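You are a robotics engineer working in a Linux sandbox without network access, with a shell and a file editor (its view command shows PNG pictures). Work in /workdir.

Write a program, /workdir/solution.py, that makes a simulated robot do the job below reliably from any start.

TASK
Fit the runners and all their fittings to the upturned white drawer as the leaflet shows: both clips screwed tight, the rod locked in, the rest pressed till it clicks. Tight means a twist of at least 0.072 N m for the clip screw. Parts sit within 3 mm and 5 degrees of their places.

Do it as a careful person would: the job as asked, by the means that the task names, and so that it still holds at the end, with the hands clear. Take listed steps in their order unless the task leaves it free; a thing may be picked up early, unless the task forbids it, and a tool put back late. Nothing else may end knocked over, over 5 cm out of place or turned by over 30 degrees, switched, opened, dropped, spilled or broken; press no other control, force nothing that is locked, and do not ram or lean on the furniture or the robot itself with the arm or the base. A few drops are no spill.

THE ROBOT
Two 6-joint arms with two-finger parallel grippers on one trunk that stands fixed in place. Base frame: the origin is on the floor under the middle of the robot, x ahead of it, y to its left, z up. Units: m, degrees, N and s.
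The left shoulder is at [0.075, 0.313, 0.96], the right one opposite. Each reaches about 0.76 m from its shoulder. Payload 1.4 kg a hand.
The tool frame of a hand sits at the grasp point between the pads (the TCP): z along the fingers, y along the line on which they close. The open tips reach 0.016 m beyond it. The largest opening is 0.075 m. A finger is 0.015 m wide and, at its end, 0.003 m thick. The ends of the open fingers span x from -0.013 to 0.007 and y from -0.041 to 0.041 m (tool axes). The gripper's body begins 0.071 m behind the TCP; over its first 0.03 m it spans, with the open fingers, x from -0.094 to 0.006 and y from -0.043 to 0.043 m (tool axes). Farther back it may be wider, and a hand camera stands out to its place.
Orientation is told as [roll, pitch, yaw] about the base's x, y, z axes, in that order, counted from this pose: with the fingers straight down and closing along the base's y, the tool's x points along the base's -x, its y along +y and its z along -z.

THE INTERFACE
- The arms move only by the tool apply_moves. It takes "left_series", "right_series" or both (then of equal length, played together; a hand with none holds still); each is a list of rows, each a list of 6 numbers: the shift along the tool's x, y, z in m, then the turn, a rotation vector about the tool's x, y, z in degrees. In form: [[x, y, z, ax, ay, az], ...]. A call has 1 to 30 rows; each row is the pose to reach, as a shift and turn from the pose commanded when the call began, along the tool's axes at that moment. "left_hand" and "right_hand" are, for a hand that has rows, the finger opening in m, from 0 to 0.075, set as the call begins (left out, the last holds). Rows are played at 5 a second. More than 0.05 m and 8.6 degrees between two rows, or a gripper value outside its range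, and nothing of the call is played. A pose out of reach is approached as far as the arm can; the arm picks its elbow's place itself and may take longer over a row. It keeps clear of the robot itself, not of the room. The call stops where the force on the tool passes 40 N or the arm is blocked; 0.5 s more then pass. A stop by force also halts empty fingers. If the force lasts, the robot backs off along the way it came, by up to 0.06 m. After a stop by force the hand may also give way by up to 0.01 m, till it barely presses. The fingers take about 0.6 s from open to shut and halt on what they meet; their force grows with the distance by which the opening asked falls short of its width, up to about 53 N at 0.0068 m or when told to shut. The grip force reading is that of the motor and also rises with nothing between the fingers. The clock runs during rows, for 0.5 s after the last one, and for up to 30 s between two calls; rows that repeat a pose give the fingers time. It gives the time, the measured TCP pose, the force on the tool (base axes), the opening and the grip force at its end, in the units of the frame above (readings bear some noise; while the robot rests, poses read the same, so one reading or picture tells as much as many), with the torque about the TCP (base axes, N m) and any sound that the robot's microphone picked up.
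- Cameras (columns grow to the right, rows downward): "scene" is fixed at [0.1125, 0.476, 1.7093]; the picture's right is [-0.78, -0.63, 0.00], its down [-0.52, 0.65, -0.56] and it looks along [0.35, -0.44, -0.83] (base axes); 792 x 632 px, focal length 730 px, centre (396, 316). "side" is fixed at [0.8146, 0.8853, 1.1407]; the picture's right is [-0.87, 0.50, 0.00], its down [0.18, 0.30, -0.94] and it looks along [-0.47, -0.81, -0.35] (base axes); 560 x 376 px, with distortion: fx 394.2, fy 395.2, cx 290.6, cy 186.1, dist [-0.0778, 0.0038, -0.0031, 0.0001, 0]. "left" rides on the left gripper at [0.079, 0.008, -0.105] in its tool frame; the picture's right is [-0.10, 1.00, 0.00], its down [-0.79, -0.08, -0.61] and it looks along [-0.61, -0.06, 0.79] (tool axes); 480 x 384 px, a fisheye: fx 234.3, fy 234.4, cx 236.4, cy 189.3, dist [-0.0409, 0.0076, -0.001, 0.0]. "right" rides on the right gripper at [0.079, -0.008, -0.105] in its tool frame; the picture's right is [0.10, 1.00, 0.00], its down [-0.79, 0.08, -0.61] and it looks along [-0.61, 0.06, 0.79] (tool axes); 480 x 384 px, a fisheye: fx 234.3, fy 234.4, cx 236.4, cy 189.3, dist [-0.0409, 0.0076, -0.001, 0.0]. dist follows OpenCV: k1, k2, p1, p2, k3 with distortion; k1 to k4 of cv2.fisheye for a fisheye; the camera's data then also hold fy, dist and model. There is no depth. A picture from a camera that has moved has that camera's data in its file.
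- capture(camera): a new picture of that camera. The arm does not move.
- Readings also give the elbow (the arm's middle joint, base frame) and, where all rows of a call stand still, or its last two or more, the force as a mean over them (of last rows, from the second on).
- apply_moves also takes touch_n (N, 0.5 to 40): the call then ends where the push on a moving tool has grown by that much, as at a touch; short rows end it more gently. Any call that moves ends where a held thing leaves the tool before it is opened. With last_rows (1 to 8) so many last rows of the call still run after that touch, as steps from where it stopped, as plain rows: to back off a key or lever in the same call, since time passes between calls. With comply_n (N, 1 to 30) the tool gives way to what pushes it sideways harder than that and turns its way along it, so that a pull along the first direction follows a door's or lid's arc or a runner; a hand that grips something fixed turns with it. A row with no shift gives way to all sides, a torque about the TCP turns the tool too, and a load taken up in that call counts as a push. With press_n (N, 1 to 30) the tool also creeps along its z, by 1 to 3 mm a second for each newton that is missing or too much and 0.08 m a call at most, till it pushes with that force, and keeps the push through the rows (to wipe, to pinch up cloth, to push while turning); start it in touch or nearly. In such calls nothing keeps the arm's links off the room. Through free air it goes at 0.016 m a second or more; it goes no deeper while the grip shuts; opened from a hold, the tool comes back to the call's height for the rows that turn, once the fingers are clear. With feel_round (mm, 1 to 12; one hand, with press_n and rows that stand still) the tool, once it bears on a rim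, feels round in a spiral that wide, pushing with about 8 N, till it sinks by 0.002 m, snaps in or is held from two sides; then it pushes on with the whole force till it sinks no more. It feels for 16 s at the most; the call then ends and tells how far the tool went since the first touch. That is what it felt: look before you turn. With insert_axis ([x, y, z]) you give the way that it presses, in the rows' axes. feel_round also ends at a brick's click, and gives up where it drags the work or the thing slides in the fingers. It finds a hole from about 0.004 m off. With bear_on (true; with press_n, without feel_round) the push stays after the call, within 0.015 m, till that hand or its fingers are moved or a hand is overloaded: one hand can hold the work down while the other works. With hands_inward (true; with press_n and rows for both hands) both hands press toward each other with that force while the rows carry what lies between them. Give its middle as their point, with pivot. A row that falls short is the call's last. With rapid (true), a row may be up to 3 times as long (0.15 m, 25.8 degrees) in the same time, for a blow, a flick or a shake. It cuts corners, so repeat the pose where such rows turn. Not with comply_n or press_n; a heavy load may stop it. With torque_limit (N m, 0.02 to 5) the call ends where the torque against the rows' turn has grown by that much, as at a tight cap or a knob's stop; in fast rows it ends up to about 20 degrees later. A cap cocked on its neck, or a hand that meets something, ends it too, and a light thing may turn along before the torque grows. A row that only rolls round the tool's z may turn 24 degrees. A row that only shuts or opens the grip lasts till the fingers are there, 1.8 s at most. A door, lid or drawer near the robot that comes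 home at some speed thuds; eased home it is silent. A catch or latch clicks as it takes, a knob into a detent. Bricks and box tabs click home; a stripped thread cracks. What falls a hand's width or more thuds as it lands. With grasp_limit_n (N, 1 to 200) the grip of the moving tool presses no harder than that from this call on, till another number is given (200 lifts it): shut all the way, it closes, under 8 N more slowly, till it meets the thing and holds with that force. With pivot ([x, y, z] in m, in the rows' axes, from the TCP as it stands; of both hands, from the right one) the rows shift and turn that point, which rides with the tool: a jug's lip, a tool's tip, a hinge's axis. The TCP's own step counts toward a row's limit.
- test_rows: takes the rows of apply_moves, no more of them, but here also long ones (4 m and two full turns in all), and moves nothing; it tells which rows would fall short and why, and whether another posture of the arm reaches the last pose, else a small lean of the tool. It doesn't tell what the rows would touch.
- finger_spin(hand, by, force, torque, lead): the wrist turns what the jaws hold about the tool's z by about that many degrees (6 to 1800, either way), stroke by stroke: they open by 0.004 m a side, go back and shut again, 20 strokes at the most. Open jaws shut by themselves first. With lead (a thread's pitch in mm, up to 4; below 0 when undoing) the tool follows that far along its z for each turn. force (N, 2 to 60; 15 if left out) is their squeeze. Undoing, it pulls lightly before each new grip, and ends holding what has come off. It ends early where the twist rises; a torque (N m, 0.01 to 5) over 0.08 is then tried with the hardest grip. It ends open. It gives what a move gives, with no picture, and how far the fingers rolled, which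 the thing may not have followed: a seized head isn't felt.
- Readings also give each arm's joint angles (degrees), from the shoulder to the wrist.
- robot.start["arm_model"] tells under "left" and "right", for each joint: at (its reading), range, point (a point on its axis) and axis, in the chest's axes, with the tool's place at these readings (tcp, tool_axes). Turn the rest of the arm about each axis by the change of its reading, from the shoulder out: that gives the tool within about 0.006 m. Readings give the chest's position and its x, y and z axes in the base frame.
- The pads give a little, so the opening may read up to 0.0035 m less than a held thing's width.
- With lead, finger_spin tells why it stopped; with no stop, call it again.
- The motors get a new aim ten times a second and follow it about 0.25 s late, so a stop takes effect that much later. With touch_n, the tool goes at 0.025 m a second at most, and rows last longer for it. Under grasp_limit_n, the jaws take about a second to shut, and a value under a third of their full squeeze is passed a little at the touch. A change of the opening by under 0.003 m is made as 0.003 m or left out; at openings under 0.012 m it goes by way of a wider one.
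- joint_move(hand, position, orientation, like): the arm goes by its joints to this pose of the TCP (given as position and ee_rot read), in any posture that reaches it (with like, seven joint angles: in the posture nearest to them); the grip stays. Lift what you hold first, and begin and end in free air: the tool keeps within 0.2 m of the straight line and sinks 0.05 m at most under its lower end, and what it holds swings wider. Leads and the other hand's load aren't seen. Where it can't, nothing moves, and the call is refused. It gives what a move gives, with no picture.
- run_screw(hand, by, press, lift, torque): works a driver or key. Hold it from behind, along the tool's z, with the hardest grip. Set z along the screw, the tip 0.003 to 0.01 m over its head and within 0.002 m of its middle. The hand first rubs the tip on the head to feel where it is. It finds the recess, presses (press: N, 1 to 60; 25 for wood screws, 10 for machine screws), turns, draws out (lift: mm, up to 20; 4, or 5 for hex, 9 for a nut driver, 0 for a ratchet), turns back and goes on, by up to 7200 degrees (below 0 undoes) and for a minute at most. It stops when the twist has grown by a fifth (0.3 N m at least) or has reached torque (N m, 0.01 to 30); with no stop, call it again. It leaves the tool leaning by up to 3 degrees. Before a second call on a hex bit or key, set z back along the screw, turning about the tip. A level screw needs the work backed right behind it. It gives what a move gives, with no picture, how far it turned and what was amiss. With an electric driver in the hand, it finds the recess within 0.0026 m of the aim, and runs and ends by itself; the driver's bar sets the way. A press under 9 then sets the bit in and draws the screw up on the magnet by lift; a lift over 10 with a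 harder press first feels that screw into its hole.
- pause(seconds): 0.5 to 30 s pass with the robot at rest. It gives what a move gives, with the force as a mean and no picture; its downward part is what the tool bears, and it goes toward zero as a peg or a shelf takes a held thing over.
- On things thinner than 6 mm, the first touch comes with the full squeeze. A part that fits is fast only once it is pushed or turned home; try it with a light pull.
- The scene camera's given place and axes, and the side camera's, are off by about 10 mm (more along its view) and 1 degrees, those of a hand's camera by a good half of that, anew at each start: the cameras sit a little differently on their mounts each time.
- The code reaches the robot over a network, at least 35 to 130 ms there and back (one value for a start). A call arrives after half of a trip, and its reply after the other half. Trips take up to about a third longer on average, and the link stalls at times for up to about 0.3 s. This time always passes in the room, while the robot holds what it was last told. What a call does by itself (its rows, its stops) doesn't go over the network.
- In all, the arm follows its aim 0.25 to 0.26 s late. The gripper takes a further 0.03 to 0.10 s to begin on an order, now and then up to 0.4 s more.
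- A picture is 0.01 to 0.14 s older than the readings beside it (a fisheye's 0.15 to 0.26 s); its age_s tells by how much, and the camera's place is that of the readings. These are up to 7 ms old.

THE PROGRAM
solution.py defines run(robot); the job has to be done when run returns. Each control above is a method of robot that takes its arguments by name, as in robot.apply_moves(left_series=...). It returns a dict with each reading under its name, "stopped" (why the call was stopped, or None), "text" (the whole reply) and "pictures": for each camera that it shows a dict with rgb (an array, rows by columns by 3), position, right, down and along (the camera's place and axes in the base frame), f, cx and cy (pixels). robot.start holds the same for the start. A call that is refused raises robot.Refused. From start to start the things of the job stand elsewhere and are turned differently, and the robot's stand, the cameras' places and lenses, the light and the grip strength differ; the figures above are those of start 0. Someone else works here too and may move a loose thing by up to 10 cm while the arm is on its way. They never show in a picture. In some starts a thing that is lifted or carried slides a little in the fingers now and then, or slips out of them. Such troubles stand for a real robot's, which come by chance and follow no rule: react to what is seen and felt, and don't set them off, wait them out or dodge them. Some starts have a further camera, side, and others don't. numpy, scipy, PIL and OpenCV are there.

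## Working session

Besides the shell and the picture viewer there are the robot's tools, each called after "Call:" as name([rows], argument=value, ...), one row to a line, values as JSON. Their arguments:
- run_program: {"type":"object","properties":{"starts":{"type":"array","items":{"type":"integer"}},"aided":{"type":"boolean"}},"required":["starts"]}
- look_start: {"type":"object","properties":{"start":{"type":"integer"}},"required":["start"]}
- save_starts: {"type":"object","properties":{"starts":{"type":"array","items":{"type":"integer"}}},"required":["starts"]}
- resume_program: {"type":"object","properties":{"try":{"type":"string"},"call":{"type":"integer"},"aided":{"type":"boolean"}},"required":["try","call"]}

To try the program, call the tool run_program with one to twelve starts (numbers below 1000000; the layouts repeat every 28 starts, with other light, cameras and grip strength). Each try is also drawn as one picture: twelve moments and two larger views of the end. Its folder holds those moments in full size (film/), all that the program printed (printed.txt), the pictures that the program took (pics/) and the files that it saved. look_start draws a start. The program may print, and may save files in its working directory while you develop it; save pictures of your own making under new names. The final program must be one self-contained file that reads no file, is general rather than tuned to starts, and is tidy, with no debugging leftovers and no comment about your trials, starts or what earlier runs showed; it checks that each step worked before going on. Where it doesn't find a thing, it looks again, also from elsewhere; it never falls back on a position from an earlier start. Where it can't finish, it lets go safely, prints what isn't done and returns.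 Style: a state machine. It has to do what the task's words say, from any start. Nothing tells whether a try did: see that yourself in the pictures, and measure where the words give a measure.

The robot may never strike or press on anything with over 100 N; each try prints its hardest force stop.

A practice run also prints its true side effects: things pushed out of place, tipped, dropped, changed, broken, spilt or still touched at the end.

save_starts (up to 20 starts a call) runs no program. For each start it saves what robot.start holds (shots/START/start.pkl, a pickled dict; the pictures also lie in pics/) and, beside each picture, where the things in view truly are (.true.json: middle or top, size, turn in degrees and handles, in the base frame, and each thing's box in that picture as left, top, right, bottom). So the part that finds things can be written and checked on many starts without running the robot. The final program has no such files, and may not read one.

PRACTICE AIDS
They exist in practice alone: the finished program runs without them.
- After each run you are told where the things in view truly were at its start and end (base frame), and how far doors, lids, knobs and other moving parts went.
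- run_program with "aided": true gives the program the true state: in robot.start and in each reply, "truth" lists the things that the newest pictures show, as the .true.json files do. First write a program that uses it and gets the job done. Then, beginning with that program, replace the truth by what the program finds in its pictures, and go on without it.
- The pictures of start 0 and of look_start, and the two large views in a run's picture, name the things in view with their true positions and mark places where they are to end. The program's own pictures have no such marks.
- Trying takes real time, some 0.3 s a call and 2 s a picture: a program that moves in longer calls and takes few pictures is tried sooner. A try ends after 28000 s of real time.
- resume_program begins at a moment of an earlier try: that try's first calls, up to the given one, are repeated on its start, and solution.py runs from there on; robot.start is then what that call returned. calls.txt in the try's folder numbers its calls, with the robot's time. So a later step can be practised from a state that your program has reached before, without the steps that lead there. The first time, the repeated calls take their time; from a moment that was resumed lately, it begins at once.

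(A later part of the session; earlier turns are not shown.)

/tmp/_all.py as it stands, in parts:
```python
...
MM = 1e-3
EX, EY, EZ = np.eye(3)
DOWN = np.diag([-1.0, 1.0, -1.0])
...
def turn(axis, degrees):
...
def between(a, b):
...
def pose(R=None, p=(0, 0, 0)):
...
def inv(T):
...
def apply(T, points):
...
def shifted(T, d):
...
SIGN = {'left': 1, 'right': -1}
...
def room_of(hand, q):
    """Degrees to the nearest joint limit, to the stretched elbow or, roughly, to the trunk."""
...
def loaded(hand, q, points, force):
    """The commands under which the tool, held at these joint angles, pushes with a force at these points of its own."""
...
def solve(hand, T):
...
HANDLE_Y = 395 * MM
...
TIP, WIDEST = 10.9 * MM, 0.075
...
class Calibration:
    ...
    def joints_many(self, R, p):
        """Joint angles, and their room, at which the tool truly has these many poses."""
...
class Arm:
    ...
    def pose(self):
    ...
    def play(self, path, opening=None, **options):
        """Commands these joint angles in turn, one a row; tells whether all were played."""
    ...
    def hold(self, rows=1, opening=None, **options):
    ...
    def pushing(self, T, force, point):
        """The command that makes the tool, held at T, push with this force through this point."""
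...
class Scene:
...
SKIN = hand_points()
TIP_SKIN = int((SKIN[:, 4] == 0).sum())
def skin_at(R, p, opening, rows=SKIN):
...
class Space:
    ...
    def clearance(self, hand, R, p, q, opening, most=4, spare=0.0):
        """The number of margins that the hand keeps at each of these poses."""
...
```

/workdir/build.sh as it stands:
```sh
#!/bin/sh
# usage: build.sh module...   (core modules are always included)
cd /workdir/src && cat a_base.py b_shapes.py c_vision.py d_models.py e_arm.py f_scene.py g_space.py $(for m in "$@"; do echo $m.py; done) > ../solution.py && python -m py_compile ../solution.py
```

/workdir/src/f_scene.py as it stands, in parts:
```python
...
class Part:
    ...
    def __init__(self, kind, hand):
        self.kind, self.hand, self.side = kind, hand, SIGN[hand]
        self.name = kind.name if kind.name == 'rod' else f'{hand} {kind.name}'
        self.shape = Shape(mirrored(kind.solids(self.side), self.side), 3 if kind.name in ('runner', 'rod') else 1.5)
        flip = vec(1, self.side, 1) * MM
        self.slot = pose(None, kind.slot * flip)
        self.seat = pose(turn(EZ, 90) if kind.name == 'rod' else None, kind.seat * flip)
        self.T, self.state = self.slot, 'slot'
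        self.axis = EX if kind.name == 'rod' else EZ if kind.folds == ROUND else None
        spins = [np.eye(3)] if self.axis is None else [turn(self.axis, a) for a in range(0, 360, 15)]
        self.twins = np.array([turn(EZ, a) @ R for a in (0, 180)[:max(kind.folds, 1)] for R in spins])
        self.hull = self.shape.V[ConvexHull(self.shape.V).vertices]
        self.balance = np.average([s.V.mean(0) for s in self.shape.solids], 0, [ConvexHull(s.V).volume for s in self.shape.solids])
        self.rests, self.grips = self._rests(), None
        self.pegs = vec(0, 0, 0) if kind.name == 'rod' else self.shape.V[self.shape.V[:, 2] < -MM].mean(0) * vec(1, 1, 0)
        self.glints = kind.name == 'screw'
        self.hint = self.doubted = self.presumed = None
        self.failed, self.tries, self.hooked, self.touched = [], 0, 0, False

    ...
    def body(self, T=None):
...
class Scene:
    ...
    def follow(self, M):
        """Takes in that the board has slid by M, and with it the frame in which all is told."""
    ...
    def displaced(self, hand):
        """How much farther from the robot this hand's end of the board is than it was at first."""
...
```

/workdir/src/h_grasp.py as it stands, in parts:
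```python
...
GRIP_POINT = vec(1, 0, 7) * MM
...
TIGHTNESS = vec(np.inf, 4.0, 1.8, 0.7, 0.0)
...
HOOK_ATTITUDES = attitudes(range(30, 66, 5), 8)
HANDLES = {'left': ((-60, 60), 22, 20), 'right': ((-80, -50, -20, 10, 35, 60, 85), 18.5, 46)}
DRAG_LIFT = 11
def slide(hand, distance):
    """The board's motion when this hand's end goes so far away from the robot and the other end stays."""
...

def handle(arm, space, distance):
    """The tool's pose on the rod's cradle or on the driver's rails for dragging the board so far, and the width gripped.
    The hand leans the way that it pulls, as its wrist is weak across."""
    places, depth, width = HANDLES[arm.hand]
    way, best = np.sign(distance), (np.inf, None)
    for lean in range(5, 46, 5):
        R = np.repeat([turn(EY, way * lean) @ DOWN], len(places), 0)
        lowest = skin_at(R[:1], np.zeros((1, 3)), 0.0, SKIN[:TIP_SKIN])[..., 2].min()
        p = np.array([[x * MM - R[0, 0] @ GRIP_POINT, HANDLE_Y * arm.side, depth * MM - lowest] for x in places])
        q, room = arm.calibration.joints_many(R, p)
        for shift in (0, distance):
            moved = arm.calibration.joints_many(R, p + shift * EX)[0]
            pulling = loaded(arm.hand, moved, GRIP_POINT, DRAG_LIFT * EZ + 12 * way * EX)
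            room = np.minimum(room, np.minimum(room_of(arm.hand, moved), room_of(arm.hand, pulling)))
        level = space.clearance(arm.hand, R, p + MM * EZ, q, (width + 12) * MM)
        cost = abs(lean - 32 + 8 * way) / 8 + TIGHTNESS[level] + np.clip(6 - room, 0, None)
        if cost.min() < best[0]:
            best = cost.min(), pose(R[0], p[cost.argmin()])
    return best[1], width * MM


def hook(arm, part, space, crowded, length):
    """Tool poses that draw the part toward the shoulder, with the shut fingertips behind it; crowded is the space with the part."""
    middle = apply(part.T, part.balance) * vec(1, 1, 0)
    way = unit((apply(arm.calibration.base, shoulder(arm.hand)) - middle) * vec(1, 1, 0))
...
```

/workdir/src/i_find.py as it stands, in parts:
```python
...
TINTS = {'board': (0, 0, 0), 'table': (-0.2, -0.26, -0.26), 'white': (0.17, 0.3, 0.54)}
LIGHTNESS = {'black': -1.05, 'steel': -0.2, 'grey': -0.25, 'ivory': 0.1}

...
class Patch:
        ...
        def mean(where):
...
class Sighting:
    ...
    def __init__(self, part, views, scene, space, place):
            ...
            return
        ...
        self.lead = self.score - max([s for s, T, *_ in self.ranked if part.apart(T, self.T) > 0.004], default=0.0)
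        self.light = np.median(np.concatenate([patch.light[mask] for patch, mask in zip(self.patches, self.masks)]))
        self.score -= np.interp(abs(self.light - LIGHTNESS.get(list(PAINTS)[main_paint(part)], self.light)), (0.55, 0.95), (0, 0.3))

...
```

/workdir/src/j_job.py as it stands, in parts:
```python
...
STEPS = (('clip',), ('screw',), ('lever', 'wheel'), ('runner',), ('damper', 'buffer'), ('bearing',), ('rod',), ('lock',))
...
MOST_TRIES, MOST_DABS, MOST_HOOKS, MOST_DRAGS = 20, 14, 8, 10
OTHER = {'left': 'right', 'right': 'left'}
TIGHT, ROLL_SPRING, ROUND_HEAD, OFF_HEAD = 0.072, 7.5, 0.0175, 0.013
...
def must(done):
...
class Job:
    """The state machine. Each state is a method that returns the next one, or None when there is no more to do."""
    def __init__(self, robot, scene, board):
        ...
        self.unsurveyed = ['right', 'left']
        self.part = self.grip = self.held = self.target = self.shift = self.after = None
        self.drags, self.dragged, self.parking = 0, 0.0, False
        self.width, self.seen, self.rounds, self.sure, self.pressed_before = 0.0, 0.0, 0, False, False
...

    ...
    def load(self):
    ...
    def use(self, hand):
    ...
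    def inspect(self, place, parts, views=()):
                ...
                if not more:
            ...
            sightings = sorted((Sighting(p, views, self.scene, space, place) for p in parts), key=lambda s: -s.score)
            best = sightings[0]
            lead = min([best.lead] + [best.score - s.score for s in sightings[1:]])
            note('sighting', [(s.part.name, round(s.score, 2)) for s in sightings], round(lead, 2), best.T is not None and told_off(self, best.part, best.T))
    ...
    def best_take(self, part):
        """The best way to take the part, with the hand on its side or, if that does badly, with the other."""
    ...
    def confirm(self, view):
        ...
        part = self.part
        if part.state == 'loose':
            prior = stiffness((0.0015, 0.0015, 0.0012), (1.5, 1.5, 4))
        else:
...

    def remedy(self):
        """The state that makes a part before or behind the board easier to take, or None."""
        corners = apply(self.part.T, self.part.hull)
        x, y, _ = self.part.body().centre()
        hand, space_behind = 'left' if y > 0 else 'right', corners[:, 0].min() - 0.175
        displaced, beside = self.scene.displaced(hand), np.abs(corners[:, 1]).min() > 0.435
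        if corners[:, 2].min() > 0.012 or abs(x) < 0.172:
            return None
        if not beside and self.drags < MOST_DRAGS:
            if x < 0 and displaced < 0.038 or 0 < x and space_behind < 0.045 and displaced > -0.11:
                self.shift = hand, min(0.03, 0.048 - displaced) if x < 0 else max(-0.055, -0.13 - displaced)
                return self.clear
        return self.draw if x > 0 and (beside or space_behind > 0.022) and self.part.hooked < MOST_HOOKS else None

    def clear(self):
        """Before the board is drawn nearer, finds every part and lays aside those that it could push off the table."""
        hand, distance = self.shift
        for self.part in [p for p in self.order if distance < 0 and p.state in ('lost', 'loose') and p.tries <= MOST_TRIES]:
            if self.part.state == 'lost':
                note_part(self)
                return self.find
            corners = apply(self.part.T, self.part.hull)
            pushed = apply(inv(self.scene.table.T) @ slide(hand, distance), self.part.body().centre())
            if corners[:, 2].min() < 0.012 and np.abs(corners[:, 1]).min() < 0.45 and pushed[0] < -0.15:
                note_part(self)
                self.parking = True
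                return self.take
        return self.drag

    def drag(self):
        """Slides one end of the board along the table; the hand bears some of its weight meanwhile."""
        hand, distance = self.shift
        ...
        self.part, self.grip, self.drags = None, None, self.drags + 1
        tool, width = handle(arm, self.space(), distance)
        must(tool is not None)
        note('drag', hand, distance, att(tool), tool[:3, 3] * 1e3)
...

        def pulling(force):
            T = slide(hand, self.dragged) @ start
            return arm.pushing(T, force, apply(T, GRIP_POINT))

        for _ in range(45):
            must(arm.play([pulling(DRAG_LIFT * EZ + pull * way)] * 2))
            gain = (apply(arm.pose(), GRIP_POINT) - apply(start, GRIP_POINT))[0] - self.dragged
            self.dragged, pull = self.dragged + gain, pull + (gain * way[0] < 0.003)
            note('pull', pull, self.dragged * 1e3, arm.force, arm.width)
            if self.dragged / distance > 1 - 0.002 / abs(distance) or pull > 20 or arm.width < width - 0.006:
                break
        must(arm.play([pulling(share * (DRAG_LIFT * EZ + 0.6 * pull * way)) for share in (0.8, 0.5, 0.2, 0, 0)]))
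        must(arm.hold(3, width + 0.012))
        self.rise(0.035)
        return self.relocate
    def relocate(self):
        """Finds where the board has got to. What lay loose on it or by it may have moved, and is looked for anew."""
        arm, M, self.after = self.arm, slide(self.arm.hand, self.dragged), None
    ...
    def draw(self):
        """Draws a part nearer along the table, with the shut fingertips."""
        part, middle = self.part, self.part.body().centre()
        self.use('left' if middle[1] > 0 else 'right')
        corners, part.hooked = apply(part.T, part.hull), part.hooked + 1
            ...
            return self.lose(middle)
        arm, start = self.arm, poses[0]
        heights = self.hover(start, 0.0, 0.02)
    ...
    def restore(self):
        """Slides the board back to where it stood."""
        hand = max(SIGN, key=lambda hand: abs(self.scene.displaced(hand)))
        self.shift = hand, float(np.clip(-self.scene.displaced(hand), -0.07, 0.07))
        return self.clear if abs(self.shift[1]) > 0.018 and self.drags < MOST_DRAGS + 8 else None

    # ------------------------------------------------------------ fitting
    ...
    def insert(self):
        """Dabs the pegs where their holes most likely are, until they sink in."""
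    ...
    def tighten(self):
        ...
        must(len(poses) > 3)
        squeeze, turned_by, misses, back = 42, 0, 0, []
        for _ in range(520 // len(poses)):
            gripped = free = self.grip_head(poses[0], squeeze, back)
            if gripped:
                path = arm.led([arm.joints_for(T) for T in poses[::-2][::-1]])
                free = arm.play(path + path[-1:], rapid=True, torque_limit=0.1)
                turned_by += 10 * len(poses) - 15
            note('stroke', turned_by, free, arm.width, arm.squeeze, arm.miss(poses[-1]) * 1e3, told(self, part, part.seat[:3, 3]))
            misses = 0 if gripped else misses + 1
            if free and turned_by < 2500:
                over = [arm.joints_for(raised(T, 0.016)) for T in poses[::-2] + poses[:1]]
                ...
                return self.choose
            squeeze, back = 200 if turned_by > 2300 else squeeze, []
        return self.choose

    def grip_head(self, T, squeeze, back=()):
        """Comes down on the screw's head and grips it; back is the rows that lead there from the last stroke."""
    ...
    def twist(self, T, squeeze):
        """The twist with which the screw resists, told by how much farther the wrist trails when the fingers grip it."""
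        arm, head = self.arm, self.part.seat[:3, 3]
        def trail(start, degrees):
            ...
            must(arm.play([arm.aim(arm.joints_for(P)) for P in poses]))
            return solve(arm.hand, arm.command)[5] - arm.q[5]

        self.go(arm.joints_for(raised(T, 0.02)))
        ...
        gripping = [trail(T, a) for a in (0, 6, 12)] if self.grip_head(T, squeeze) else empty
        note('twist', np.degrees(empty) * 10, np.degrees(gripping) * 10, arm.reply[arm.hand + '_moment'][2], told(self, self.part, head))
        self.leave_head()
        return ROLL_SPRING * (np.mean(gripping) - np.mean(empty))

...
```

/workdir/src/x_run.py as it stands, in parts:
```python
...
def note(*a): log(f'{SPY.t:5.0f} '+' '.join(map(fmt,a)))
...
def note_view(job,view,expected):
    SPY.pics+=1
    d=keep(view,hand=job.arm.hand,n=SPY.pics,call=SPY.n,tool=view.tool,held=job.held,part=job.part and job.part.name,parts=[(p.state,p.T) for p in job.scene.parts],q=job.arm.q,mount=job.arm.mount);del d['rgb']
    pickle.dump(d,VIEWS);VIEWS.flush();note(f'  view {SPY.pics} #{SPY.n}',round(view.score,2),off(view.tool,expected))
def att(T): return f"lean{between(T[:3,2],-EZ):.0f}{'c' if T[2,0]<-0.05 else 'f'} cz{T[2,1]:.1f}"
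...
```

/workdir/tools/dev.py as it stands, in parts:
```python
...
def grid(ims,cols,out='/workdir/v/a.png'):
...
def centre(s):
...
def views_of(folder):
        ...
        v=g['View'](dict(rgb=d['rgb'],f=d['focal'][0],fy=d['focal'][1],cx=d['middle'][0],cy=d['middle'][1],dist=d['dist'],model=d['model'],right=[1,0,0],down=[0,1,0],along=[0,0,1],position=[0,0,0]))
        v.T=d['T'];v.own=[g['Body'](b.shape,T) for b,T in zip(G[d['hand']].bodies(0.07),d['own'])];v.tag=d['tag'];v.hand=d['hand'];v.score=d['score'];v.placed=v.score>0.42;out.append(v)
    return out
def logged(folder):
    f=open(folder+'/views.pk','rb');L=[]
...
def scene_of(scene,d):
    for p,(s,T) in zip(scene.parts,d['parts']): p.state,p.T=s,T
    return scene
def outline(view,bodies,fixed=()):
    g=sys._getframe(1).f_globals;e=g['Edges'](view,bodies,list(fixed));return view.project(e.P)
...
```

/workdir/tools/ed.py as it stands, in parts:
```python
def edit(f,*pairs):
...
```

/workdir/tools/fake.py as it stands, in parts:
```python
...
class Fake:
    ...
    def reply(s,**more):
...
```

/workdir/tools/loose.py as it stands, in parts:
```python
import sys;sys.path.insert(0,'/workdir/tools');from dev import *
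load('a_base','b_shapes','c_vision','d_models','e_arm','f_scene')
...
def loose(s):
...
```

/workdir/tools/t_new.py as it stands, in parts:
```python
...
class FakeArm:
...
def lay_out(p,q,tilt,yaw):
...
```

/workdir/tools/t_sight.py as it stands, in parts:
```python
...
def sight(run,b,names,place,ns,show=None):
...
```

```bash
cd /workdir && export OMP_NUM_THREADS=1 && cat > /tmp/e.py <<'EOF'
import sys;sys.path.insert(0,'/workdir/tools');from ed import edit
edit('i_find.py',("LIGHTNESS = {'black': -1.05, 'steel': -0.2, 'grey': -0.25, 'ivory': 0.1}","LIGHTNESS = {'black': -1.25, 'steel': -0.3, 'grey': -0.4, 'ivory': 0.05}"))
edit('f_scene.py',("self.failed, self.tries, self.hooked, self.touched = [], 0, 0, False","self.failed, self.tries, self.hooked, self.turned, self.touched = [], 0, 0, 0, False"))
edit('h_grasp.py',
(("def handle(arm","def hook("),'''def handle(arm, space, distance):
    """The tool's pose on the rod's cradle or on the driver's rails for dragging the board so far, or None.
    The hand leans the way that it pulls, as its wrist is weak across."""
    places, depth, width = HANDLES[arm.hand]
    way, best = np.sign(distance), (np.inf, None)
    for lean in range(5, 46, 5):
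        R = np.repeat([turn(EY, way * lean) @ DOWN], len(places), 0)
        lowest = skin_at(R[:1], np.zeros((1, 3)), 0.0, SKIN[:TIP_SKIN])[..., 2].min()
        p = np.array([[x * MM - R[0, 0] @ GRIP_POINT, HANDLE_Y * arm.side, depth - lowest] for x in places])
        q, room = arm.calibration.joints_many(R, p)
        for shift in (0, distance):
            moved, reaching = arm.calibration.joints_many(R, p + shift * EX)
            pulling = loaded(arm.hand, moved, GRIP_POINT, DRAG_LIFT * EZ + 12 * way * EX)
            room = np.minimum(room, np.minimum(reaching, room_of(arm.hand, pulling) + 2))
        level = space.clearance(arm.hand, R, p + MM * EZ, q, width + 0.012)
        cost = abs(lean - 32 + 8 * way) / 8 + TIGHTNESS[level] + np.where(room > 0.5, np.clip(7 - room, 0, None), np.inf)
        if cost.min() < best[0]:
            best = cost.min(), pose(R[0], p[cost.argmin()])
    return best[1]


'''),
("HANDLES = {'left': ((-60, 60), 22, 20), 'right': ((-80, -50, -20, 10, 35, 60, 85), 18.5, 46)}","HANDLES = {'left': ((-60, 60), 0.022, 0.02), 'right': ((-80, -50, -20, 10, 35, 60, 85), 0.0185, 0.046)}"))
edit('j_job.py',
("""            best = sightings[0]
            lead""","""            if best is not None and sightings[0].score < best.score - 0.12:
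                continue
            best = sightings[0]
            lead"""),
(("    def remedy(self):","    def clear(self):"),'''    def remedy(self):
        """The state that makes a part before or behind the board easier to take, or None."""
        part, corners = self.part, apply(self.part.T, self.part.hull)
        x, y, _ = part.body().centre()
        hand, behind, beside = 'left' if y > 0 else 'right', corners[:, 0].min() - 0.175, np.abs(corners[:, 1]).min() > 0.435
        if corners[:, 2].min() > 0.012 or abs(x) < 0.172:
            return None
        if x < 0:
            return None if beside else self.sliding(hand, min(0.03, 0.045 - self.scene.displaced(hand)))
        state = self.pulling(hand) if behind < 0.045 and not beside else None
        if state is None and part.hooked < MOST_HOOKS and (beside or behind > 0.022):
            length = 0.06 if beside else np.clip(behind - 0.018, 0.02, 0.06)
            self.stroke = hook(self.arms[hand], part, self.space(part), self.space(), length)
            state = self.draw if self.stroke else None
        if state is None and not beside and (self.grip is None or self.grip.strain + len(part.failed) > 6):
            return self.pulling(hand) or (self.pulling(OTHER[hand]) if abs(y) < 0.2 else None)
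        return state

    def pulling(self, hand):
        return self.sliding(hand, -np.clip(0.13 + self.scene.displaced(hand), 0, 0.055))

    def sliding(self, hand, distance):
        """The state that slides this hand's end of the board away by the distance, or by as much as it can; or None."""
        space = self.space()
        for share in (1, 0.7, 0.45):
            if abs(share * distance) > 0.012 and self.drags < MOST_DRAGS and handle(self.arms[hand], space, share * distance) is not None:
                self.shift = hand, share * distance
                return self.clear
        return None

'''),
("""        tool, width = handle(arm, self.space(), distance)
""","""        tool, width = handle(arm, self.space(), distance), HANDLES[hand][2]
"""),
("""        def pulling(force):
            T = slide(hand, self.dragged) @ start
            return arm.pushing(T, force, apply(T, GRIP_POINT))

        for _ in range(45):
            must(arm.play([pulling(DRAG_LIFT * EZ + pull * way)] * 2))
""","""        def bearing(force):
            T = slide(hand, min(self.dragged / distance, 1) * distance) @ start
            return arm.pushing(T, force, apply(T, GRIP_POINT))

        for _ in range(45):
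            free = arm.play([bearing(DRAG_LIFT * EZ + pull * way)] * 2)
"""),
("""            if self.dragged / distance > 1 - 0.002 / abs(distance) or pull > 20 or arm.width < width - 0.006:
                break
        must(arm.play([pulling(share * (DRAG_LIFT * EZ + 0.6 * pull * way)) for share in (0.8, 0.5, 0.2, 0, 0)]))
        must(arm.hold(3, width + 0.012))
""","""            arrived = self.dragged > max(distance - 0.009, 0.009) if distance > 0 else self.dragged < distance + 0.002
            if arrived or not free or pull > 20 or gain * way[0] < -0.005 or arm.width < width - 0.006:
                break
        if free:
            distance = self.dragged or distance
            arm.play([bearing(share * (DRAG_LIFT * EZ + 0.6 * pull * way)) for share in (0.8, 0.5, 0.2, 0, 0)])
        must(arm.hold(3, width + 0.012))
"""),
('''What lay loose on it or by it may have moved, and is looked for anew."""''','''What lay loose by it may have moved, and is looked for anew."""'''),
("""            if part.state == 'loose':
                part.state, part.hint, part.failed = 'lost'""","""            if part.state == 'loose' and apply(part.T, part.hull)[:, 2].min() < 0.011:
                part.state, part.hint, part.failed = 'lost'"""),
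(("        part, middle = self.part, self.part.body().centre()\n        self.use('left' if middle","        arm, start = self.arm, poses[0]"),
"""        part, middle, poses = self.part, self.part.body().centre(), self.stroke
        self.use('left' if middle[1] > 0 else 'right')
        part.hooked += 1
        note('hook', len(poses), att(poses[0]), (apply(poses[0], TIP * EZ) - middle) * 1e3)
"""),
("""        hand = max(SIGN, key=lambda hand: abs(self.scene.displaced(hand)))
        self.shift = hand, float(np.clip(-self.scene.displaced(hand), -0.07, 0.07))
        return self.clear if abs(self.shift[1]) > 0.018 and self.drags < MOST_DRAGS + 8 else None
""","""        self.drags, self.restoring = self.drags * self.restoring, True
        for hand in sorted(SIGN, key=lambda hand: -abs(self.scene.displaced(hand))):
            away = self.scene.displaced(hand)
            state = self.sliding(hand, np.clip(-away, -0.07, 0.07)) if abs(away) > 0.02 else None
            if state is not None:
                return state
        return None
"""),
("self.part = self.grip = self.held = self.target = self.shift = self.after = None","self.part = self.grip = self.held = self.target = self.shift = self.stroke = self.after = None"),
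("self.drags, self.dragged, self.parking = 0, 0.0, False","self.drags, self.dragged, self.parking, self.restoring = 0, 0.0, False, False"),
("squeeze, turned_by, misses, back = 42, 0, 0, []","misses, back = 0, []"),
("""            gripped = free = self.grip_head(poses[0], squeeze, back)
""","""            squeeze = 200 if part.turned > 2400 else 42
            gripped = free = self.grip_head(poses[0], squeeze, back)
"""),
("""rapid=True, torque_limit=0.1)
                turned_by += 10 * len(poses) - 15
            note('stroke', turned_by,""","""rapid=True, torque_limit=0.1 if part.turned > 1900 else 0.17)
                part.turned += (10 * len(poses) - 15) * free
            note('stroke', part.turned,"""),
("if free and turned_by < 2500:","if free and part.turned < 2600:"),
("""            squeeze, back = 200 if turned_by > 2300 else squeeze, []
""","""            part.turned, back = part.turned + 60, []
"""),
('''told by how much farther the wrist trails when the fingers grip it."""''','''told by the torque and by how much farther the wrist trails in the grip."""'''),
("            return solve(arm.hand, arm.command)[5] - arm.q[5]\n","            return ROLL_SPRING * (solve(arm.hand, arm.command)[5] - arm.q[5]), arm.reply[arm.hand + '_moment'][2]\n"),
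("note('twist', np.degrees(empty) * 10, np.degrees(gripping) * 10, arm.reply[arm.hand + '_moment'][2],","note('twist', np.array(empty).T * 100, np.array(gripping).T * 100,"),
("return ROLL_SPRING * (np.mean(gripping) - np.mean(empty))","return np.mean(gripping) - np.mean(empty)"),
)
edit('x_run.py',("q=job.arm.q,mount=job.arm.mount)","q=job.arm.q,mount=job.arm.mount,base=job.arm.calibration.base,table=job.scene.table.T)"))
s=open('/workdir/tools/dev.py').read()
s=s.replace("v.score=d['score']\n    return v,d","v.score=d['score']\n    if 'base' in d: v.others=[g['Body'](g['TRUNK'],d['base'])]\n    return v,d")
s=s.replace("p.state,p.T=s,T\n    return scene","p.state,p.T=s,T\n    if 'table' in d: scene.follow(np.linalg.inv(d['table'])@scene.table.T) if 0 else setattr(scene,'table',type(scene.table)(scene.table.shape,d['table'],'table'));scene.ground=sys._getframe(1).f_globals['ground_heights'](d['table'])\n    return scene")
open('/workdir/tools/dev.py','w').write(s)
EOF
python /tmp/e.py; cat /tmp/r1.txt; cat tools/loose.py | head -30
```

```text
/027_start14 510 left screw -107.4 115.1 92.0 0.53 0.0 9.0
/027_start19 1574 right buffer -52.8 -68.5 92.0 0.73 0.51 -0.43
/027_start19 1637 right buffer -56.8 -70.9 92.0 0.48 0.3 -0.32
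/027_start22 96 left buffer -186.6 321.4 7.0 0.69 0.51 -1.91
/027_start25 1253 left buffer -55.7 75.1 92.0 0.73 0.65 -0.33
/027_start25 1506 left buffer 46.5 -133.6 105.0 0.52 0.3 -0.21
/027_start25 1568 left buffer -51.7 46.8 92.0 0.45 0.0 9.0
/027_start25 1823 left buffer -55.6 -88.8 92.0 0.71 0.54 -0.34
s/027_start3 234 left buffer 211.8 361.9 7.0 0.85 0.73 -1.76
s/027_start3 401 left buffer 235.0 391.8 7.0 0.82 0.73 -1.72
s/027_start3 840 left clip 271.1 497.0 7.0 0.73 0.58 -1.24
s/027_start3 1881 left buffer -55.6 -80.6 92.0 0.63 0.41 -0.5
orange [-0.56, -0.27, -0.22]
black [-1.91, -1.76, -1.72, -1.64, -1.62, -1.6, -1.58, -1.57, -1.56, -1.56, -1.56, -1.55, -1.55, -1.54, -1.53, -1.52, -1.5, -1.49, -1.47, -1.46, -1.46, -1.45, -1.44, -1.44, -1.43, -1.43, -1.42, -1.37, -1.36, -1.36, -1.35, -1.35, -1.32, -1.27, -1.26, -1.25, -1.24, -1.24, -1.22, -1.18, -1.16, -1.15, -1.04, -1.03, -0.96, -0.92, -0.92, -0.89, -0.5, -0.46, -0.43, -0.43, -0.34, -0.33, -0.32, -0.21, 9.0]
red [-1.19, -1.0, -1.0, -1.0, -1.0, -0.99, -0.99, -0.98, -0.98, -0.96, -0.96, -0.95, -0.92, -0.89]
ivory [-0.33, -0.23, -0.14, -0.13, 0.06, 0.11, 0.12, 0.35, 0.42]
steel [-0.26, -0.24, -0.24, -0.22, -0.22, -0.21, -0.2, -0.19, -0.19, -0.17, -0.16, -0.16, -0.16, -0.14, -0.14, -0.14, -0.13, -0.13, -0.13, -0.13, -0.13, -0.12, -0.12, -0.1, -0.1, -0.08, -0.07, -0.07, -0.07, -0.07, -0.07, -0.0, 0.03, 0.07, 0.07, 0.08, 0.08, 9.0]
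grey [-0.58, -0.55, -0.54, -0.41, -0.37, -0.35, -0.26, -0.26, -0.25, -0.12]
blue [-0.83, -0.62, -0.59, -0.39]
import sys;sys.path.insert(0,'/workdir/tools');from dev import *
load('a_base','b_shapes','c_vision','d_models','e_arm','f_scene')
NAMES={'clip':'locking clip','screw':'clip screw','wheel':'height wheel','lever':'release lever','runner':'runner','damper':'soft close damper','buffer':'end buffer','bearing':'rod bearing','rod':'pinion rod','lock':'rod lock'}
def things(s):
    L=[]
    for f in glob.glob(f'/workdir/shots/{s}/pics/*.true.json'):
        for t in json.load(open(f))['things']:
            if not any(t['name']==u['name'] and norm(vec(*t['centre'])-u['centre'])<0.003 for u in L): L.append(t)
    return L
def loose(s):
    L=things(s);r=[t for t in L if t['name']=='right runner'][0]['centre'];c=vec(r[0],r[1]+0.212,0.72);out=[]
    for t in L:
        k=[k for k,n in NAMES.items() if n in t['name']]
        if not k: continue
        p=(vec(*t['centre'])-c)*1e3
        if abs(p[0])>170 or abs(p[1])>425: out.append((k[0],p,t))
    return c,out
if __name__=='__main__':
    for s in range(28):
        c,L=loose(s)
        print(s,(c[:2]*1e3).round().astype(int),' '.join(f"{k}({p[0]:.0f},{p[1]:.0f},t{t['tilt']})" for k,p,t in L))
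```

```bash
cd /workdir && export OMP_NUM_THREADS=1 && cat > /tmp/e.py <<'EOF'
import sys;sys.path.insert(0,'/workdir/tools');from ed import edit
edit('i_find.py',("self.light = np.median(np.concatenate([patch.light[mask] for patch, mask in zip(self.patches, self.masks)]))","self.light = np.clip(np.median(np.concatenate([patch.light[mask] for patch, mask in zip(self.patches, self.masks)])), -1.5, 0.1)"))
EOF
python /tmp/e.py; python - <<'EOF'
import pickle
LL=pickle.load(open('/workdir/v/loose.pkl','rb'));print(type(LL),len(LL));print(LL[13] if not isinstance(LL,dict) else list(LL.items())[13])
EOF
```

```text
<class 'list'> 28
(array([ 0.503, -0.065,  0.72 ]), [('damper', array([189.,  73.,   8.]), {'name': 'soft close damper', 'centre': [0.692, 0.008, 0.728], 'size': [0.016, 0.073, 0.022], 'yaw': -168.0, 'tilt': 90, 'foot_top_z': [0.72, 0.736], 'box': [170, 220, 180, 241]}), ('bearing', array([-13., 442.,  16.]), {'name': 'white rod bearing', 'centre': [0.49, 0.377, 0.736], 'size': [0.022, 0.028, 0.028], 'yaw': 90.0, 'tilt': 113, 'foot_top_z': [0.72, 0.751], 'box': [271, 324, 290, 343]}), ('lock', array([195., 333.,   7.]), {'name': 'rod lock', 'centre': [0.698, 0.268, 0.727], 'size': [0.022, 0.028, 0.014], 'yaw': -141.0, 'tilt': 0, 'foot_top_z': [0.72, 0.734], 'box': [156, 298, 174, 313]}), ('lever', array([ -78., -446.,    7.]), {'name': 'release lever', 'centre': [0.425, -0.511, 0.727], 'size': [0.014, 0.042, 0.025], 'yaw': 99.0, 'tilt': 90, 'foot_top_z': [0.72, 0.734]})])
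```

```bash
cd /workdir && export OMP_NUM_THREADS=1 && cat > tools/t_remedy.py <<'EOF'
import sys;sys.path.insert(0,'/workdir/tools');exec(open('/workdir/tools/t_new.py').read().split("if __name__")[0])
def note_part(j): pass
def trial(s,seed):
    global scene
    scene=Scene();c,things=LL[s];board=pose(None,c);rng=np.random.default_rng(seed+s)
    j=Job.__new__(Job);j.scene=scene;j.arms={h:FakeArm(h,board) for h in SIGN};j.drags=0;j.restoring=False;j.order=[];out=[]
    parts=[]
    for k,q,t in things:
        if abs(q[0])<170 and abs(q[1])>425: continue
        p=scene.part(k,'left' if q[1]>0 else 'right');lay_out(p,q,t['tilt'],rng.uniform(0,360));parts.append(p)
    rank=[k for ks in STEPS for k in ks]
    def move():
        hand,d=j.shift;M=slide(hand,d);j.drags+=1
        for p in parts:
            if p.state=='loose':
                p.T=inv(M)@p.T
                for i in range(200):
                    P=apply(p.T,p.hull)
                    if (np.abs(P[:,0]).min()>0.1755 or np.abs(P[:,1]).min()>0.431): break
                    p.T=shifted(p.T,EX*MM*np.sign(P[:,0].mean()))
        scene.follow(M)
        for a in j.arms.values(): a.calibration.follow(M,0)
        return f'{hand[0].upper()}{d*1e3:+.0f}'
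    for p in sorted(parts,key=lambda p:rank.index(p.kind.name)):
        j.part=p;o=f'{p.name}({p.body().centre()[0]*1e3:.0f},{p.body().centre()[1]*1e3:.0f}):'
        for i in range(12):
            j.grip=j.best_take(p);g=j.grip
            st=j.remedy() if g is None or g.strain>4.2 else None
            if st is None: o+=' NONE' if g is None else f' {g.strain:.1f}{"R"*g.rough}';break
            if st==j.clear: o+=' '+move()
            else: p.hooked+=1;p.T=shifted(p.T,(j.stroke[-1]-j.stroke[0])[:3,3]*0.8);o+=f' k{len(j.stroke)}/{between(j.stroke[0][:3,2],-EZ):.0f}'
        out.append(o);p.state='gone'
    o='back:'
    while j.restore(): o+=' '+move()
    print(s,round(c[0]*1e3),' | '.join(out),o,[round(scene.displaced(h)*1e3) for h in SIGN],flush=True)
for a in sys.argv[2:]: trial(int(a),int(sys.argv[1]))
EOF
(timeout 560 python tools/t_remedy.py 0 13 0 7 21 8 3 1 22 14 11 10 27 12 23 > /tmp/r1.txt 2>&1 &); timeout 560 python tools/t_remedy.py 100 13 0 7 21 8 3 6 24 26 18 2 5 16 17; sleep 5; cat /tmp/r1.txt
```

```text
13 503 left damper(213,73): L-55 L-55 L-20 R-55 R-55 R-15 k11/65 k14/55 1.1 | left lock(328,342): 0.4 back: L+70 R+70 L+62 R+54 [2, 0]
0 503 left lever(191,185): L-55 3.4R | left buffer(239,334): k9/40 1.4 | right buffer(193,-351): 2.9R | left bearing(227,81): 3.5R back: L+55 [0, 0]
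7 553 left wheel(-190,402): 2.1 | right buffer(-187,-264): 1.0 | left bearing(191,182): L-55 L-55 k14/60 3.4R back: L+70 L+40 [0, 0]
21 553 right wheel(-187,-385): 0.3 | left buffer(188,193): L-55 L-55 k14/55 L-20 2.8 back: L+70 L+60 [0, 0]
8 553 right wheel(-190,-362): 2.0 | left lock(193,259): L-55 k8/55 L-55 k12/45 0.9 back: L+70 L+40 [0, 0]
3 503 left clip(211,160): L-55 L-55 L-20 R-55 5.6R | right damper(254,-405): k11/50 0.8 | left buffer(311,319): 2.6 back: L+70 L+62 R+54 [2, 0]
6 503 right wheel(187,-174): R-55 1.0 | right buffer(256,-293): 3.7R | left bearing(-190,396): 0.8 back: R+55 [0, 0]
24 503 right lever(-190,-352): 1.8 | right damper(238,-243): R-55 k13/60 3.4R | right buffer(-184,-396): R+30 1.0 back: R+25 [0, 0]
26 503 right wheel(-186,-371): 1.7 | left buffer(187,312): L-55 0.7 | right buffer(216,-293): 3.2 back: L+55 [0, 0]
18 503 right lever(190,-367): R-55 2.8R | left damper(219,320): L-55 3.9R | left buffer(244,387): 0.9 back: L+57 R+55 [2, 0]
2 453 right buffer(188,-95): R-55 1.2 | left lock(198,357): 0.7 back: R+55 [0, 0]
5 453 left wheel(216,375): 1.0 | right wheel(-186,-367): R+30 0.9 | left damper(213,290): 1.4 | right buffer(186,-389): 2.9 back: R-30 [0, 0]
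16 403 right wheel(216,-275): 1.4 | right buffer(-188,-359): 3.5R back: [0, 0]
17 453 right lever(197,-281): R-55 0.2 | right wheel(239,-166): 0.9 | right buffer(-186,-371): 2.8 back: R+55 [0, 0]
13 503 left damper(202,73): L-55 L-55 L-20 R-55 R-55 R-15 6.8R | left lock(328,342): 0.5 back: L+70 R+70 L+62 R+54 [2, 0]
0 503 left lever(194,185): L-55 3.0R | left buffer(236,334): 3.0R | right buffer(193,-351): 1.2 | left bearing(227,81): 3.5R back: L+55 [0, 0]
7 553 left wheel(-190,402): 1.5 | right buffer(-185,-264): 2.3 | left bearing(196,182): L-55 L-55 k11/65 L-20 3.8R back: L+70 L+60 [0, 0]
21 553 right wheel(-185,-385): 3.7 | left buffer(185,193): L-55 L-55 k14/55 L-20 3.3R back: L+70 L+60 [0, 0]
8 553 right wheel(-186,-362): 0.6 | left lock(192,259): L-55 k8/55 L-55 k12/45 2.8R back: L+70 L+40 [0, 0]
3 503 left clip(212,160): L-55 L-55 L-20 R-55 R-55 R-15 5.3R | right damper(326,-380): 3.5R | left buffer(320,346): 2.6 back: L+70 R+70 L+62 R+54 [2, 0]
1 503 left lever(198,196): L-55 L-55 k14/50 1.2 | right lever(208,-335): R-55 1.9 | left buffer(-187,284): L+30 1.9 | right buffer(253,-154): 3.9R back: L+70 R+55 [-10, 0]
22 403 right wheel(-186,-267): R+30 1.5 | left buffer(-189,329): L+30 1.0 | right buffer(-216,-308): 1.4 | left bearing(192,66): L-55 3.0R back: R-29 L+25 [0, 1]
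14 353 left screw(-183,330): L+30 L+15 NONE | left lever(199,295): 0.5 | left wheel(-233,371): 0.6 | right buffer(185,-268): 2.5R back: L-45 [0, 0]
11 453 left wheel(204,358): 2.1 | left buffer(-187,201): L+30 0.7 | right buffer(184,-370): 2.4 | left lock(191,218): 3.3R back: L-30 [0, 0]
```

```bash
cd /workdir && export OMP_NUM_THREADS=1 && cat /tmp/r1.txt | tail -4; python - <<'EOF'
import sys;sys.path.insert(0,'/workdir/tools')
exec(open('/workdir/tools/t_sight.py').read().split("if __name__")[0])
import pickle;print([t for k,q,t in pickle.load(open('/workdir/v/loose.pkl','rb'))[14][1] if k=='screw'])
S=[]
sight('030_start1134',(.353,.085),['left screw','left wheel'],(-185,330,5),[63,64,65],S)
sight('030_start1134',(.353,.085),['left wheel','left screw'],(-184,385,7),[58,59,60],S)
grid(S,6)
EOF
```

```text
14 353 left screw(-183,330): L+30 L+15 NONE | left lever(199,295): 0.5 | left wheel(-233,371): 0.6 | right buffer(185,-268): 2.5R back: L-45 [0, 0]
11 453 left wheel(204,358): 2.1 | left buffer(-187,201): L+30 0.7 | right buffer(184,-370): 2.4 | left lock(191,218): 3.3R back: L-30 [0, 0]
10 453 right wheel(-188,-144): R+30 0.3 back: R-30 [0, 0]
27 403 right wheel(189,-220): 0.8 | right buffer(-185,-257): R+30 2.2 back: R-30 [0, 0]
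[{'name': 'clip screw', 'centre': [0.168, 0.415, 0.723], 'size': [0.009, 0.009, 0.022], 'yaw': -107.0, 'tilt': 82, 'foot_top_z': [0.716, 0.73]}]
030_start1134 [63, 64, 65] [('left screw', 0.33, 0.02, -0.35, [-191.0, 336.0, 11.0], 180, [0.43, 0.18]), ('left wheel', 0.33, 0.01, -0.35, [-197.0, 337.0, 7.0], 41, [0.48, 0.12])]
030_start1134 [58, 59, 60] [('left wheel', 0.7, 0.12, -0.11, [-184.0, 386.0, 8.0], 40, [0.89, 0.53]), ('left screw', 0.24, 0.04, -0.11, [-182.0, 385.0, 4.0], 82, [0.28, 0.18])]
```

View /workdir/v/a.png

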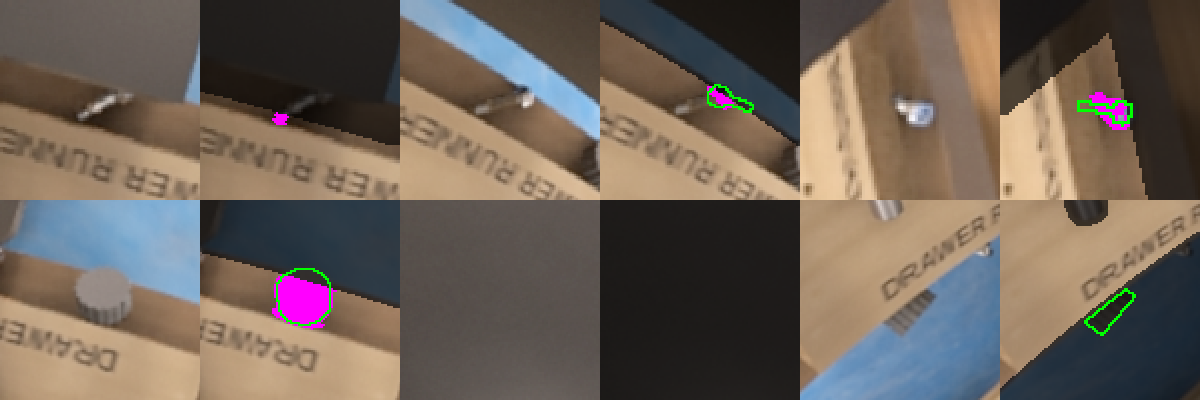

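```bash
cd /workdir && export OMP_NUM_THREADS=1 && free -m && cat src/x_all.py && echo "LIMIT=3500
def DEV(job): pass" > src/x_all.py && sh build.sh i_find h_grasp j_job x_dev x_run x_all && (timeout 400 python tools/fake.py 22 > /tmp/f1.txt 2>&1 &) ; timeout 400 python tools/fake.py 7 2>&1 | tail -5; sleep 5; tail -5 /tmp/f1.txt; ls fake; grep -h "TROUBLE" fake/*/log.txt fake/log.txt 2>/dev/null | cut -c1-200 | head
```

```text
               total        used        free      shared  buff/cache   available
Mem:            3984         374        3376          13         477        3610
Swap:              0           0           0
LIMIT=2700
def DEV(job): pass
left: ['left clip', 'right clip', 'right screw', 'left screw', 'left lever', 'left wheel', 'right lever', 'right wheel', 'right runner', 'left runner', 'left damper', 'left buffer', 'right damper', 'right buffer', 'right bearing', 'left bearing', 'rod', 'right lock', 'left lock'] troubles 0 sim 3875 calls 1594 real 120 cpu 122 rss
7 [('left clip', 'loose'), ('right clip', 'slot'), ('left screw', 'slot'), ('right screw', 'slot'), ('left wheel', 'loose'), ('right wheel', 'slot'), ('left lever', 'slot'), ('right lever', 'slot'), ('left runner', 'slot'), ('right runner', 'slot'), ('left damper', 'slot'), ('right damper', 'slot'), ('left buffer', 'slot'), ('right buffer', 'loose'), ('left bearing', 'loose'), ('right bearing', 'slot'), ('rod', 'slot'), ('left lock', 'slot'), ('right lock', 'slot')]
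f_start0
f_start1
f_start1124
f_start21
f_start22
f_start25
f_start3
f_start4
f_start7
```

```bash
cd /workdir && sleep 10; tail -2 /tmp/f1.txt | cut -c1-300; python tools/brief.py fake/f_start7 fake/f_start22 | cut -c1-200 | head -30; grep -h TROUBLE fake/f_start7/log.txt fake/f_start22/log.txt | head -3 | cut -c1-300
```

```text
# fake/f_start7
  102 +3773left clip:  Stg.28_ Ltg.28_ Ltg.28_ Ltg.28_ Ltg.28_ Ltg.28_ Ltg.28_
# fake/f_start22
  129 +43  left clip:  Stg.pc
  172 +49  right clip:  Stg.pc
  221 +586 right screw:  Stg..c =xxx ? =xxx ? =xxx ? =xxx ? =xxx ? =xxx ? =xxx ? =xxx ? =xxx ? =xxx ?#
  807 +590 left screw:  Stg.c =xxx ? =xxx ? =xxx ? =xxx ? =xxx ? =xxx ? =xxx ? =xxx ? =xxx ? =xxx ?#
 1397 +39  left lever:  Stg.Pc
 1436 +87  left wheel:  Ltg_ Ltg..Pc
 1523 +42  right lever:  Stg.Pc
 1565 +49  right wheel:  LND ?
 1614 +18  left buffer:  ?
 1632 +19  right buffer:  ?
 1651 +15  right bearing:  ?
 1666 +16  left bearing:  ?
 1682 +50  right wheel:  LND ?
 1732 +19  left buffer:  ?
 1751 +19  right buffer:  ?
 1770 +15  right bearing:  ?
 1785 +16  left bearing:  ?
 1801 +51  right wheel:  LND ?
 1852 +18  left buffer:  ?
 1870 +19  right buffer:  ?
 1889 +16  right bearing:  ?
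 1905 +16  left bearing:  ?
 1921 +50  right wheel:  LND ?
 1971 +18  left buffer:  ?
 1989 +19  right buffer:  ?
 2008 +15  right bearing:  ?
 2023 +16  left bearing:  ?
```

```bash
cd /workdir && pkill -f fake.py; awk '$1>=102 && $1<=165' fake/f_start7/log.txt | grep -v " go \|cover" | cut -c1-140 | head -16
```

```text
  102 == left clip slot 0 #39 [-115.0 285.0 21.0] tilt 0
  102 take L 0.0/0.4 w52 o66 lean20c cz0.0 tip [-1.9 0.0 5.2] c [0.0 1.0 0.0] 
  105   view 19 #41 0.82 [-0.1 -0.1 -0.1 0.0 -0.0 0.0]
  105 hover 0.87 0.99 [0.0 -0.0 -0.0 -0.1 0.0 -0.0] tilt 0/0 ERR[0.0 -0.0 -0.0]
  111 reach 0 [-0.0 -0.1 0.0] [-0.0 -0.1 0.0] [0.3 1.0 2.0 0.0 0.0 0.7]
  112 shut 0.051 0.052 0
  112   view 20 #44 0.81 [0.2 0.0 0.5 -0.0 -0.0 0.0]
  112 held 0.86 0.86 162 [-0.0 0.0 -0.0 -0.1 0.0 -0.0] tilt 0/0 ERR[0.0 -0.0 -0.0]
  116 leave (True lean20c cz-0.0 [-88.0 72.0 85.0] tilt 0)
  119   view 21 #47 0.86 [-0.0 0.0 0.2 -0.1 0.0 0.0]
  119 held 0.86 0.86 164 [-0.0 0.0 -0.0 -0.0 -0.0 -0.0] tilt 0/0 ERR[0.0 -0.1 0.0]
  125   view 22 #49 0.86 [-0.0 -0.0 0.2 0.0 0.0 -0.0]
  125 held 0.85 0.85 133 [0.0 -0.0 0.0 0.0 -0.0 -0.0] tilt 0/0 ERR[0.0 -0.1 -0.0]
  131 dab [0.0 0.0 0.0] [-3.7 3.1 25.0 0.9 1.1 0.0] TRUE([-91.7 75.1 112.8] 0 1)
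  137 anchor [-0.4 0.1 -0.6 0.1 0.1 0.0]
  139 anchor [0.5 -0.1 1.8 -0.1 -0.2 -0.0]
```

```bash
cd /workdir && sh build.sh i_find h_grasp j_job x_dev x_run x_all
```

```text
(no output)
```

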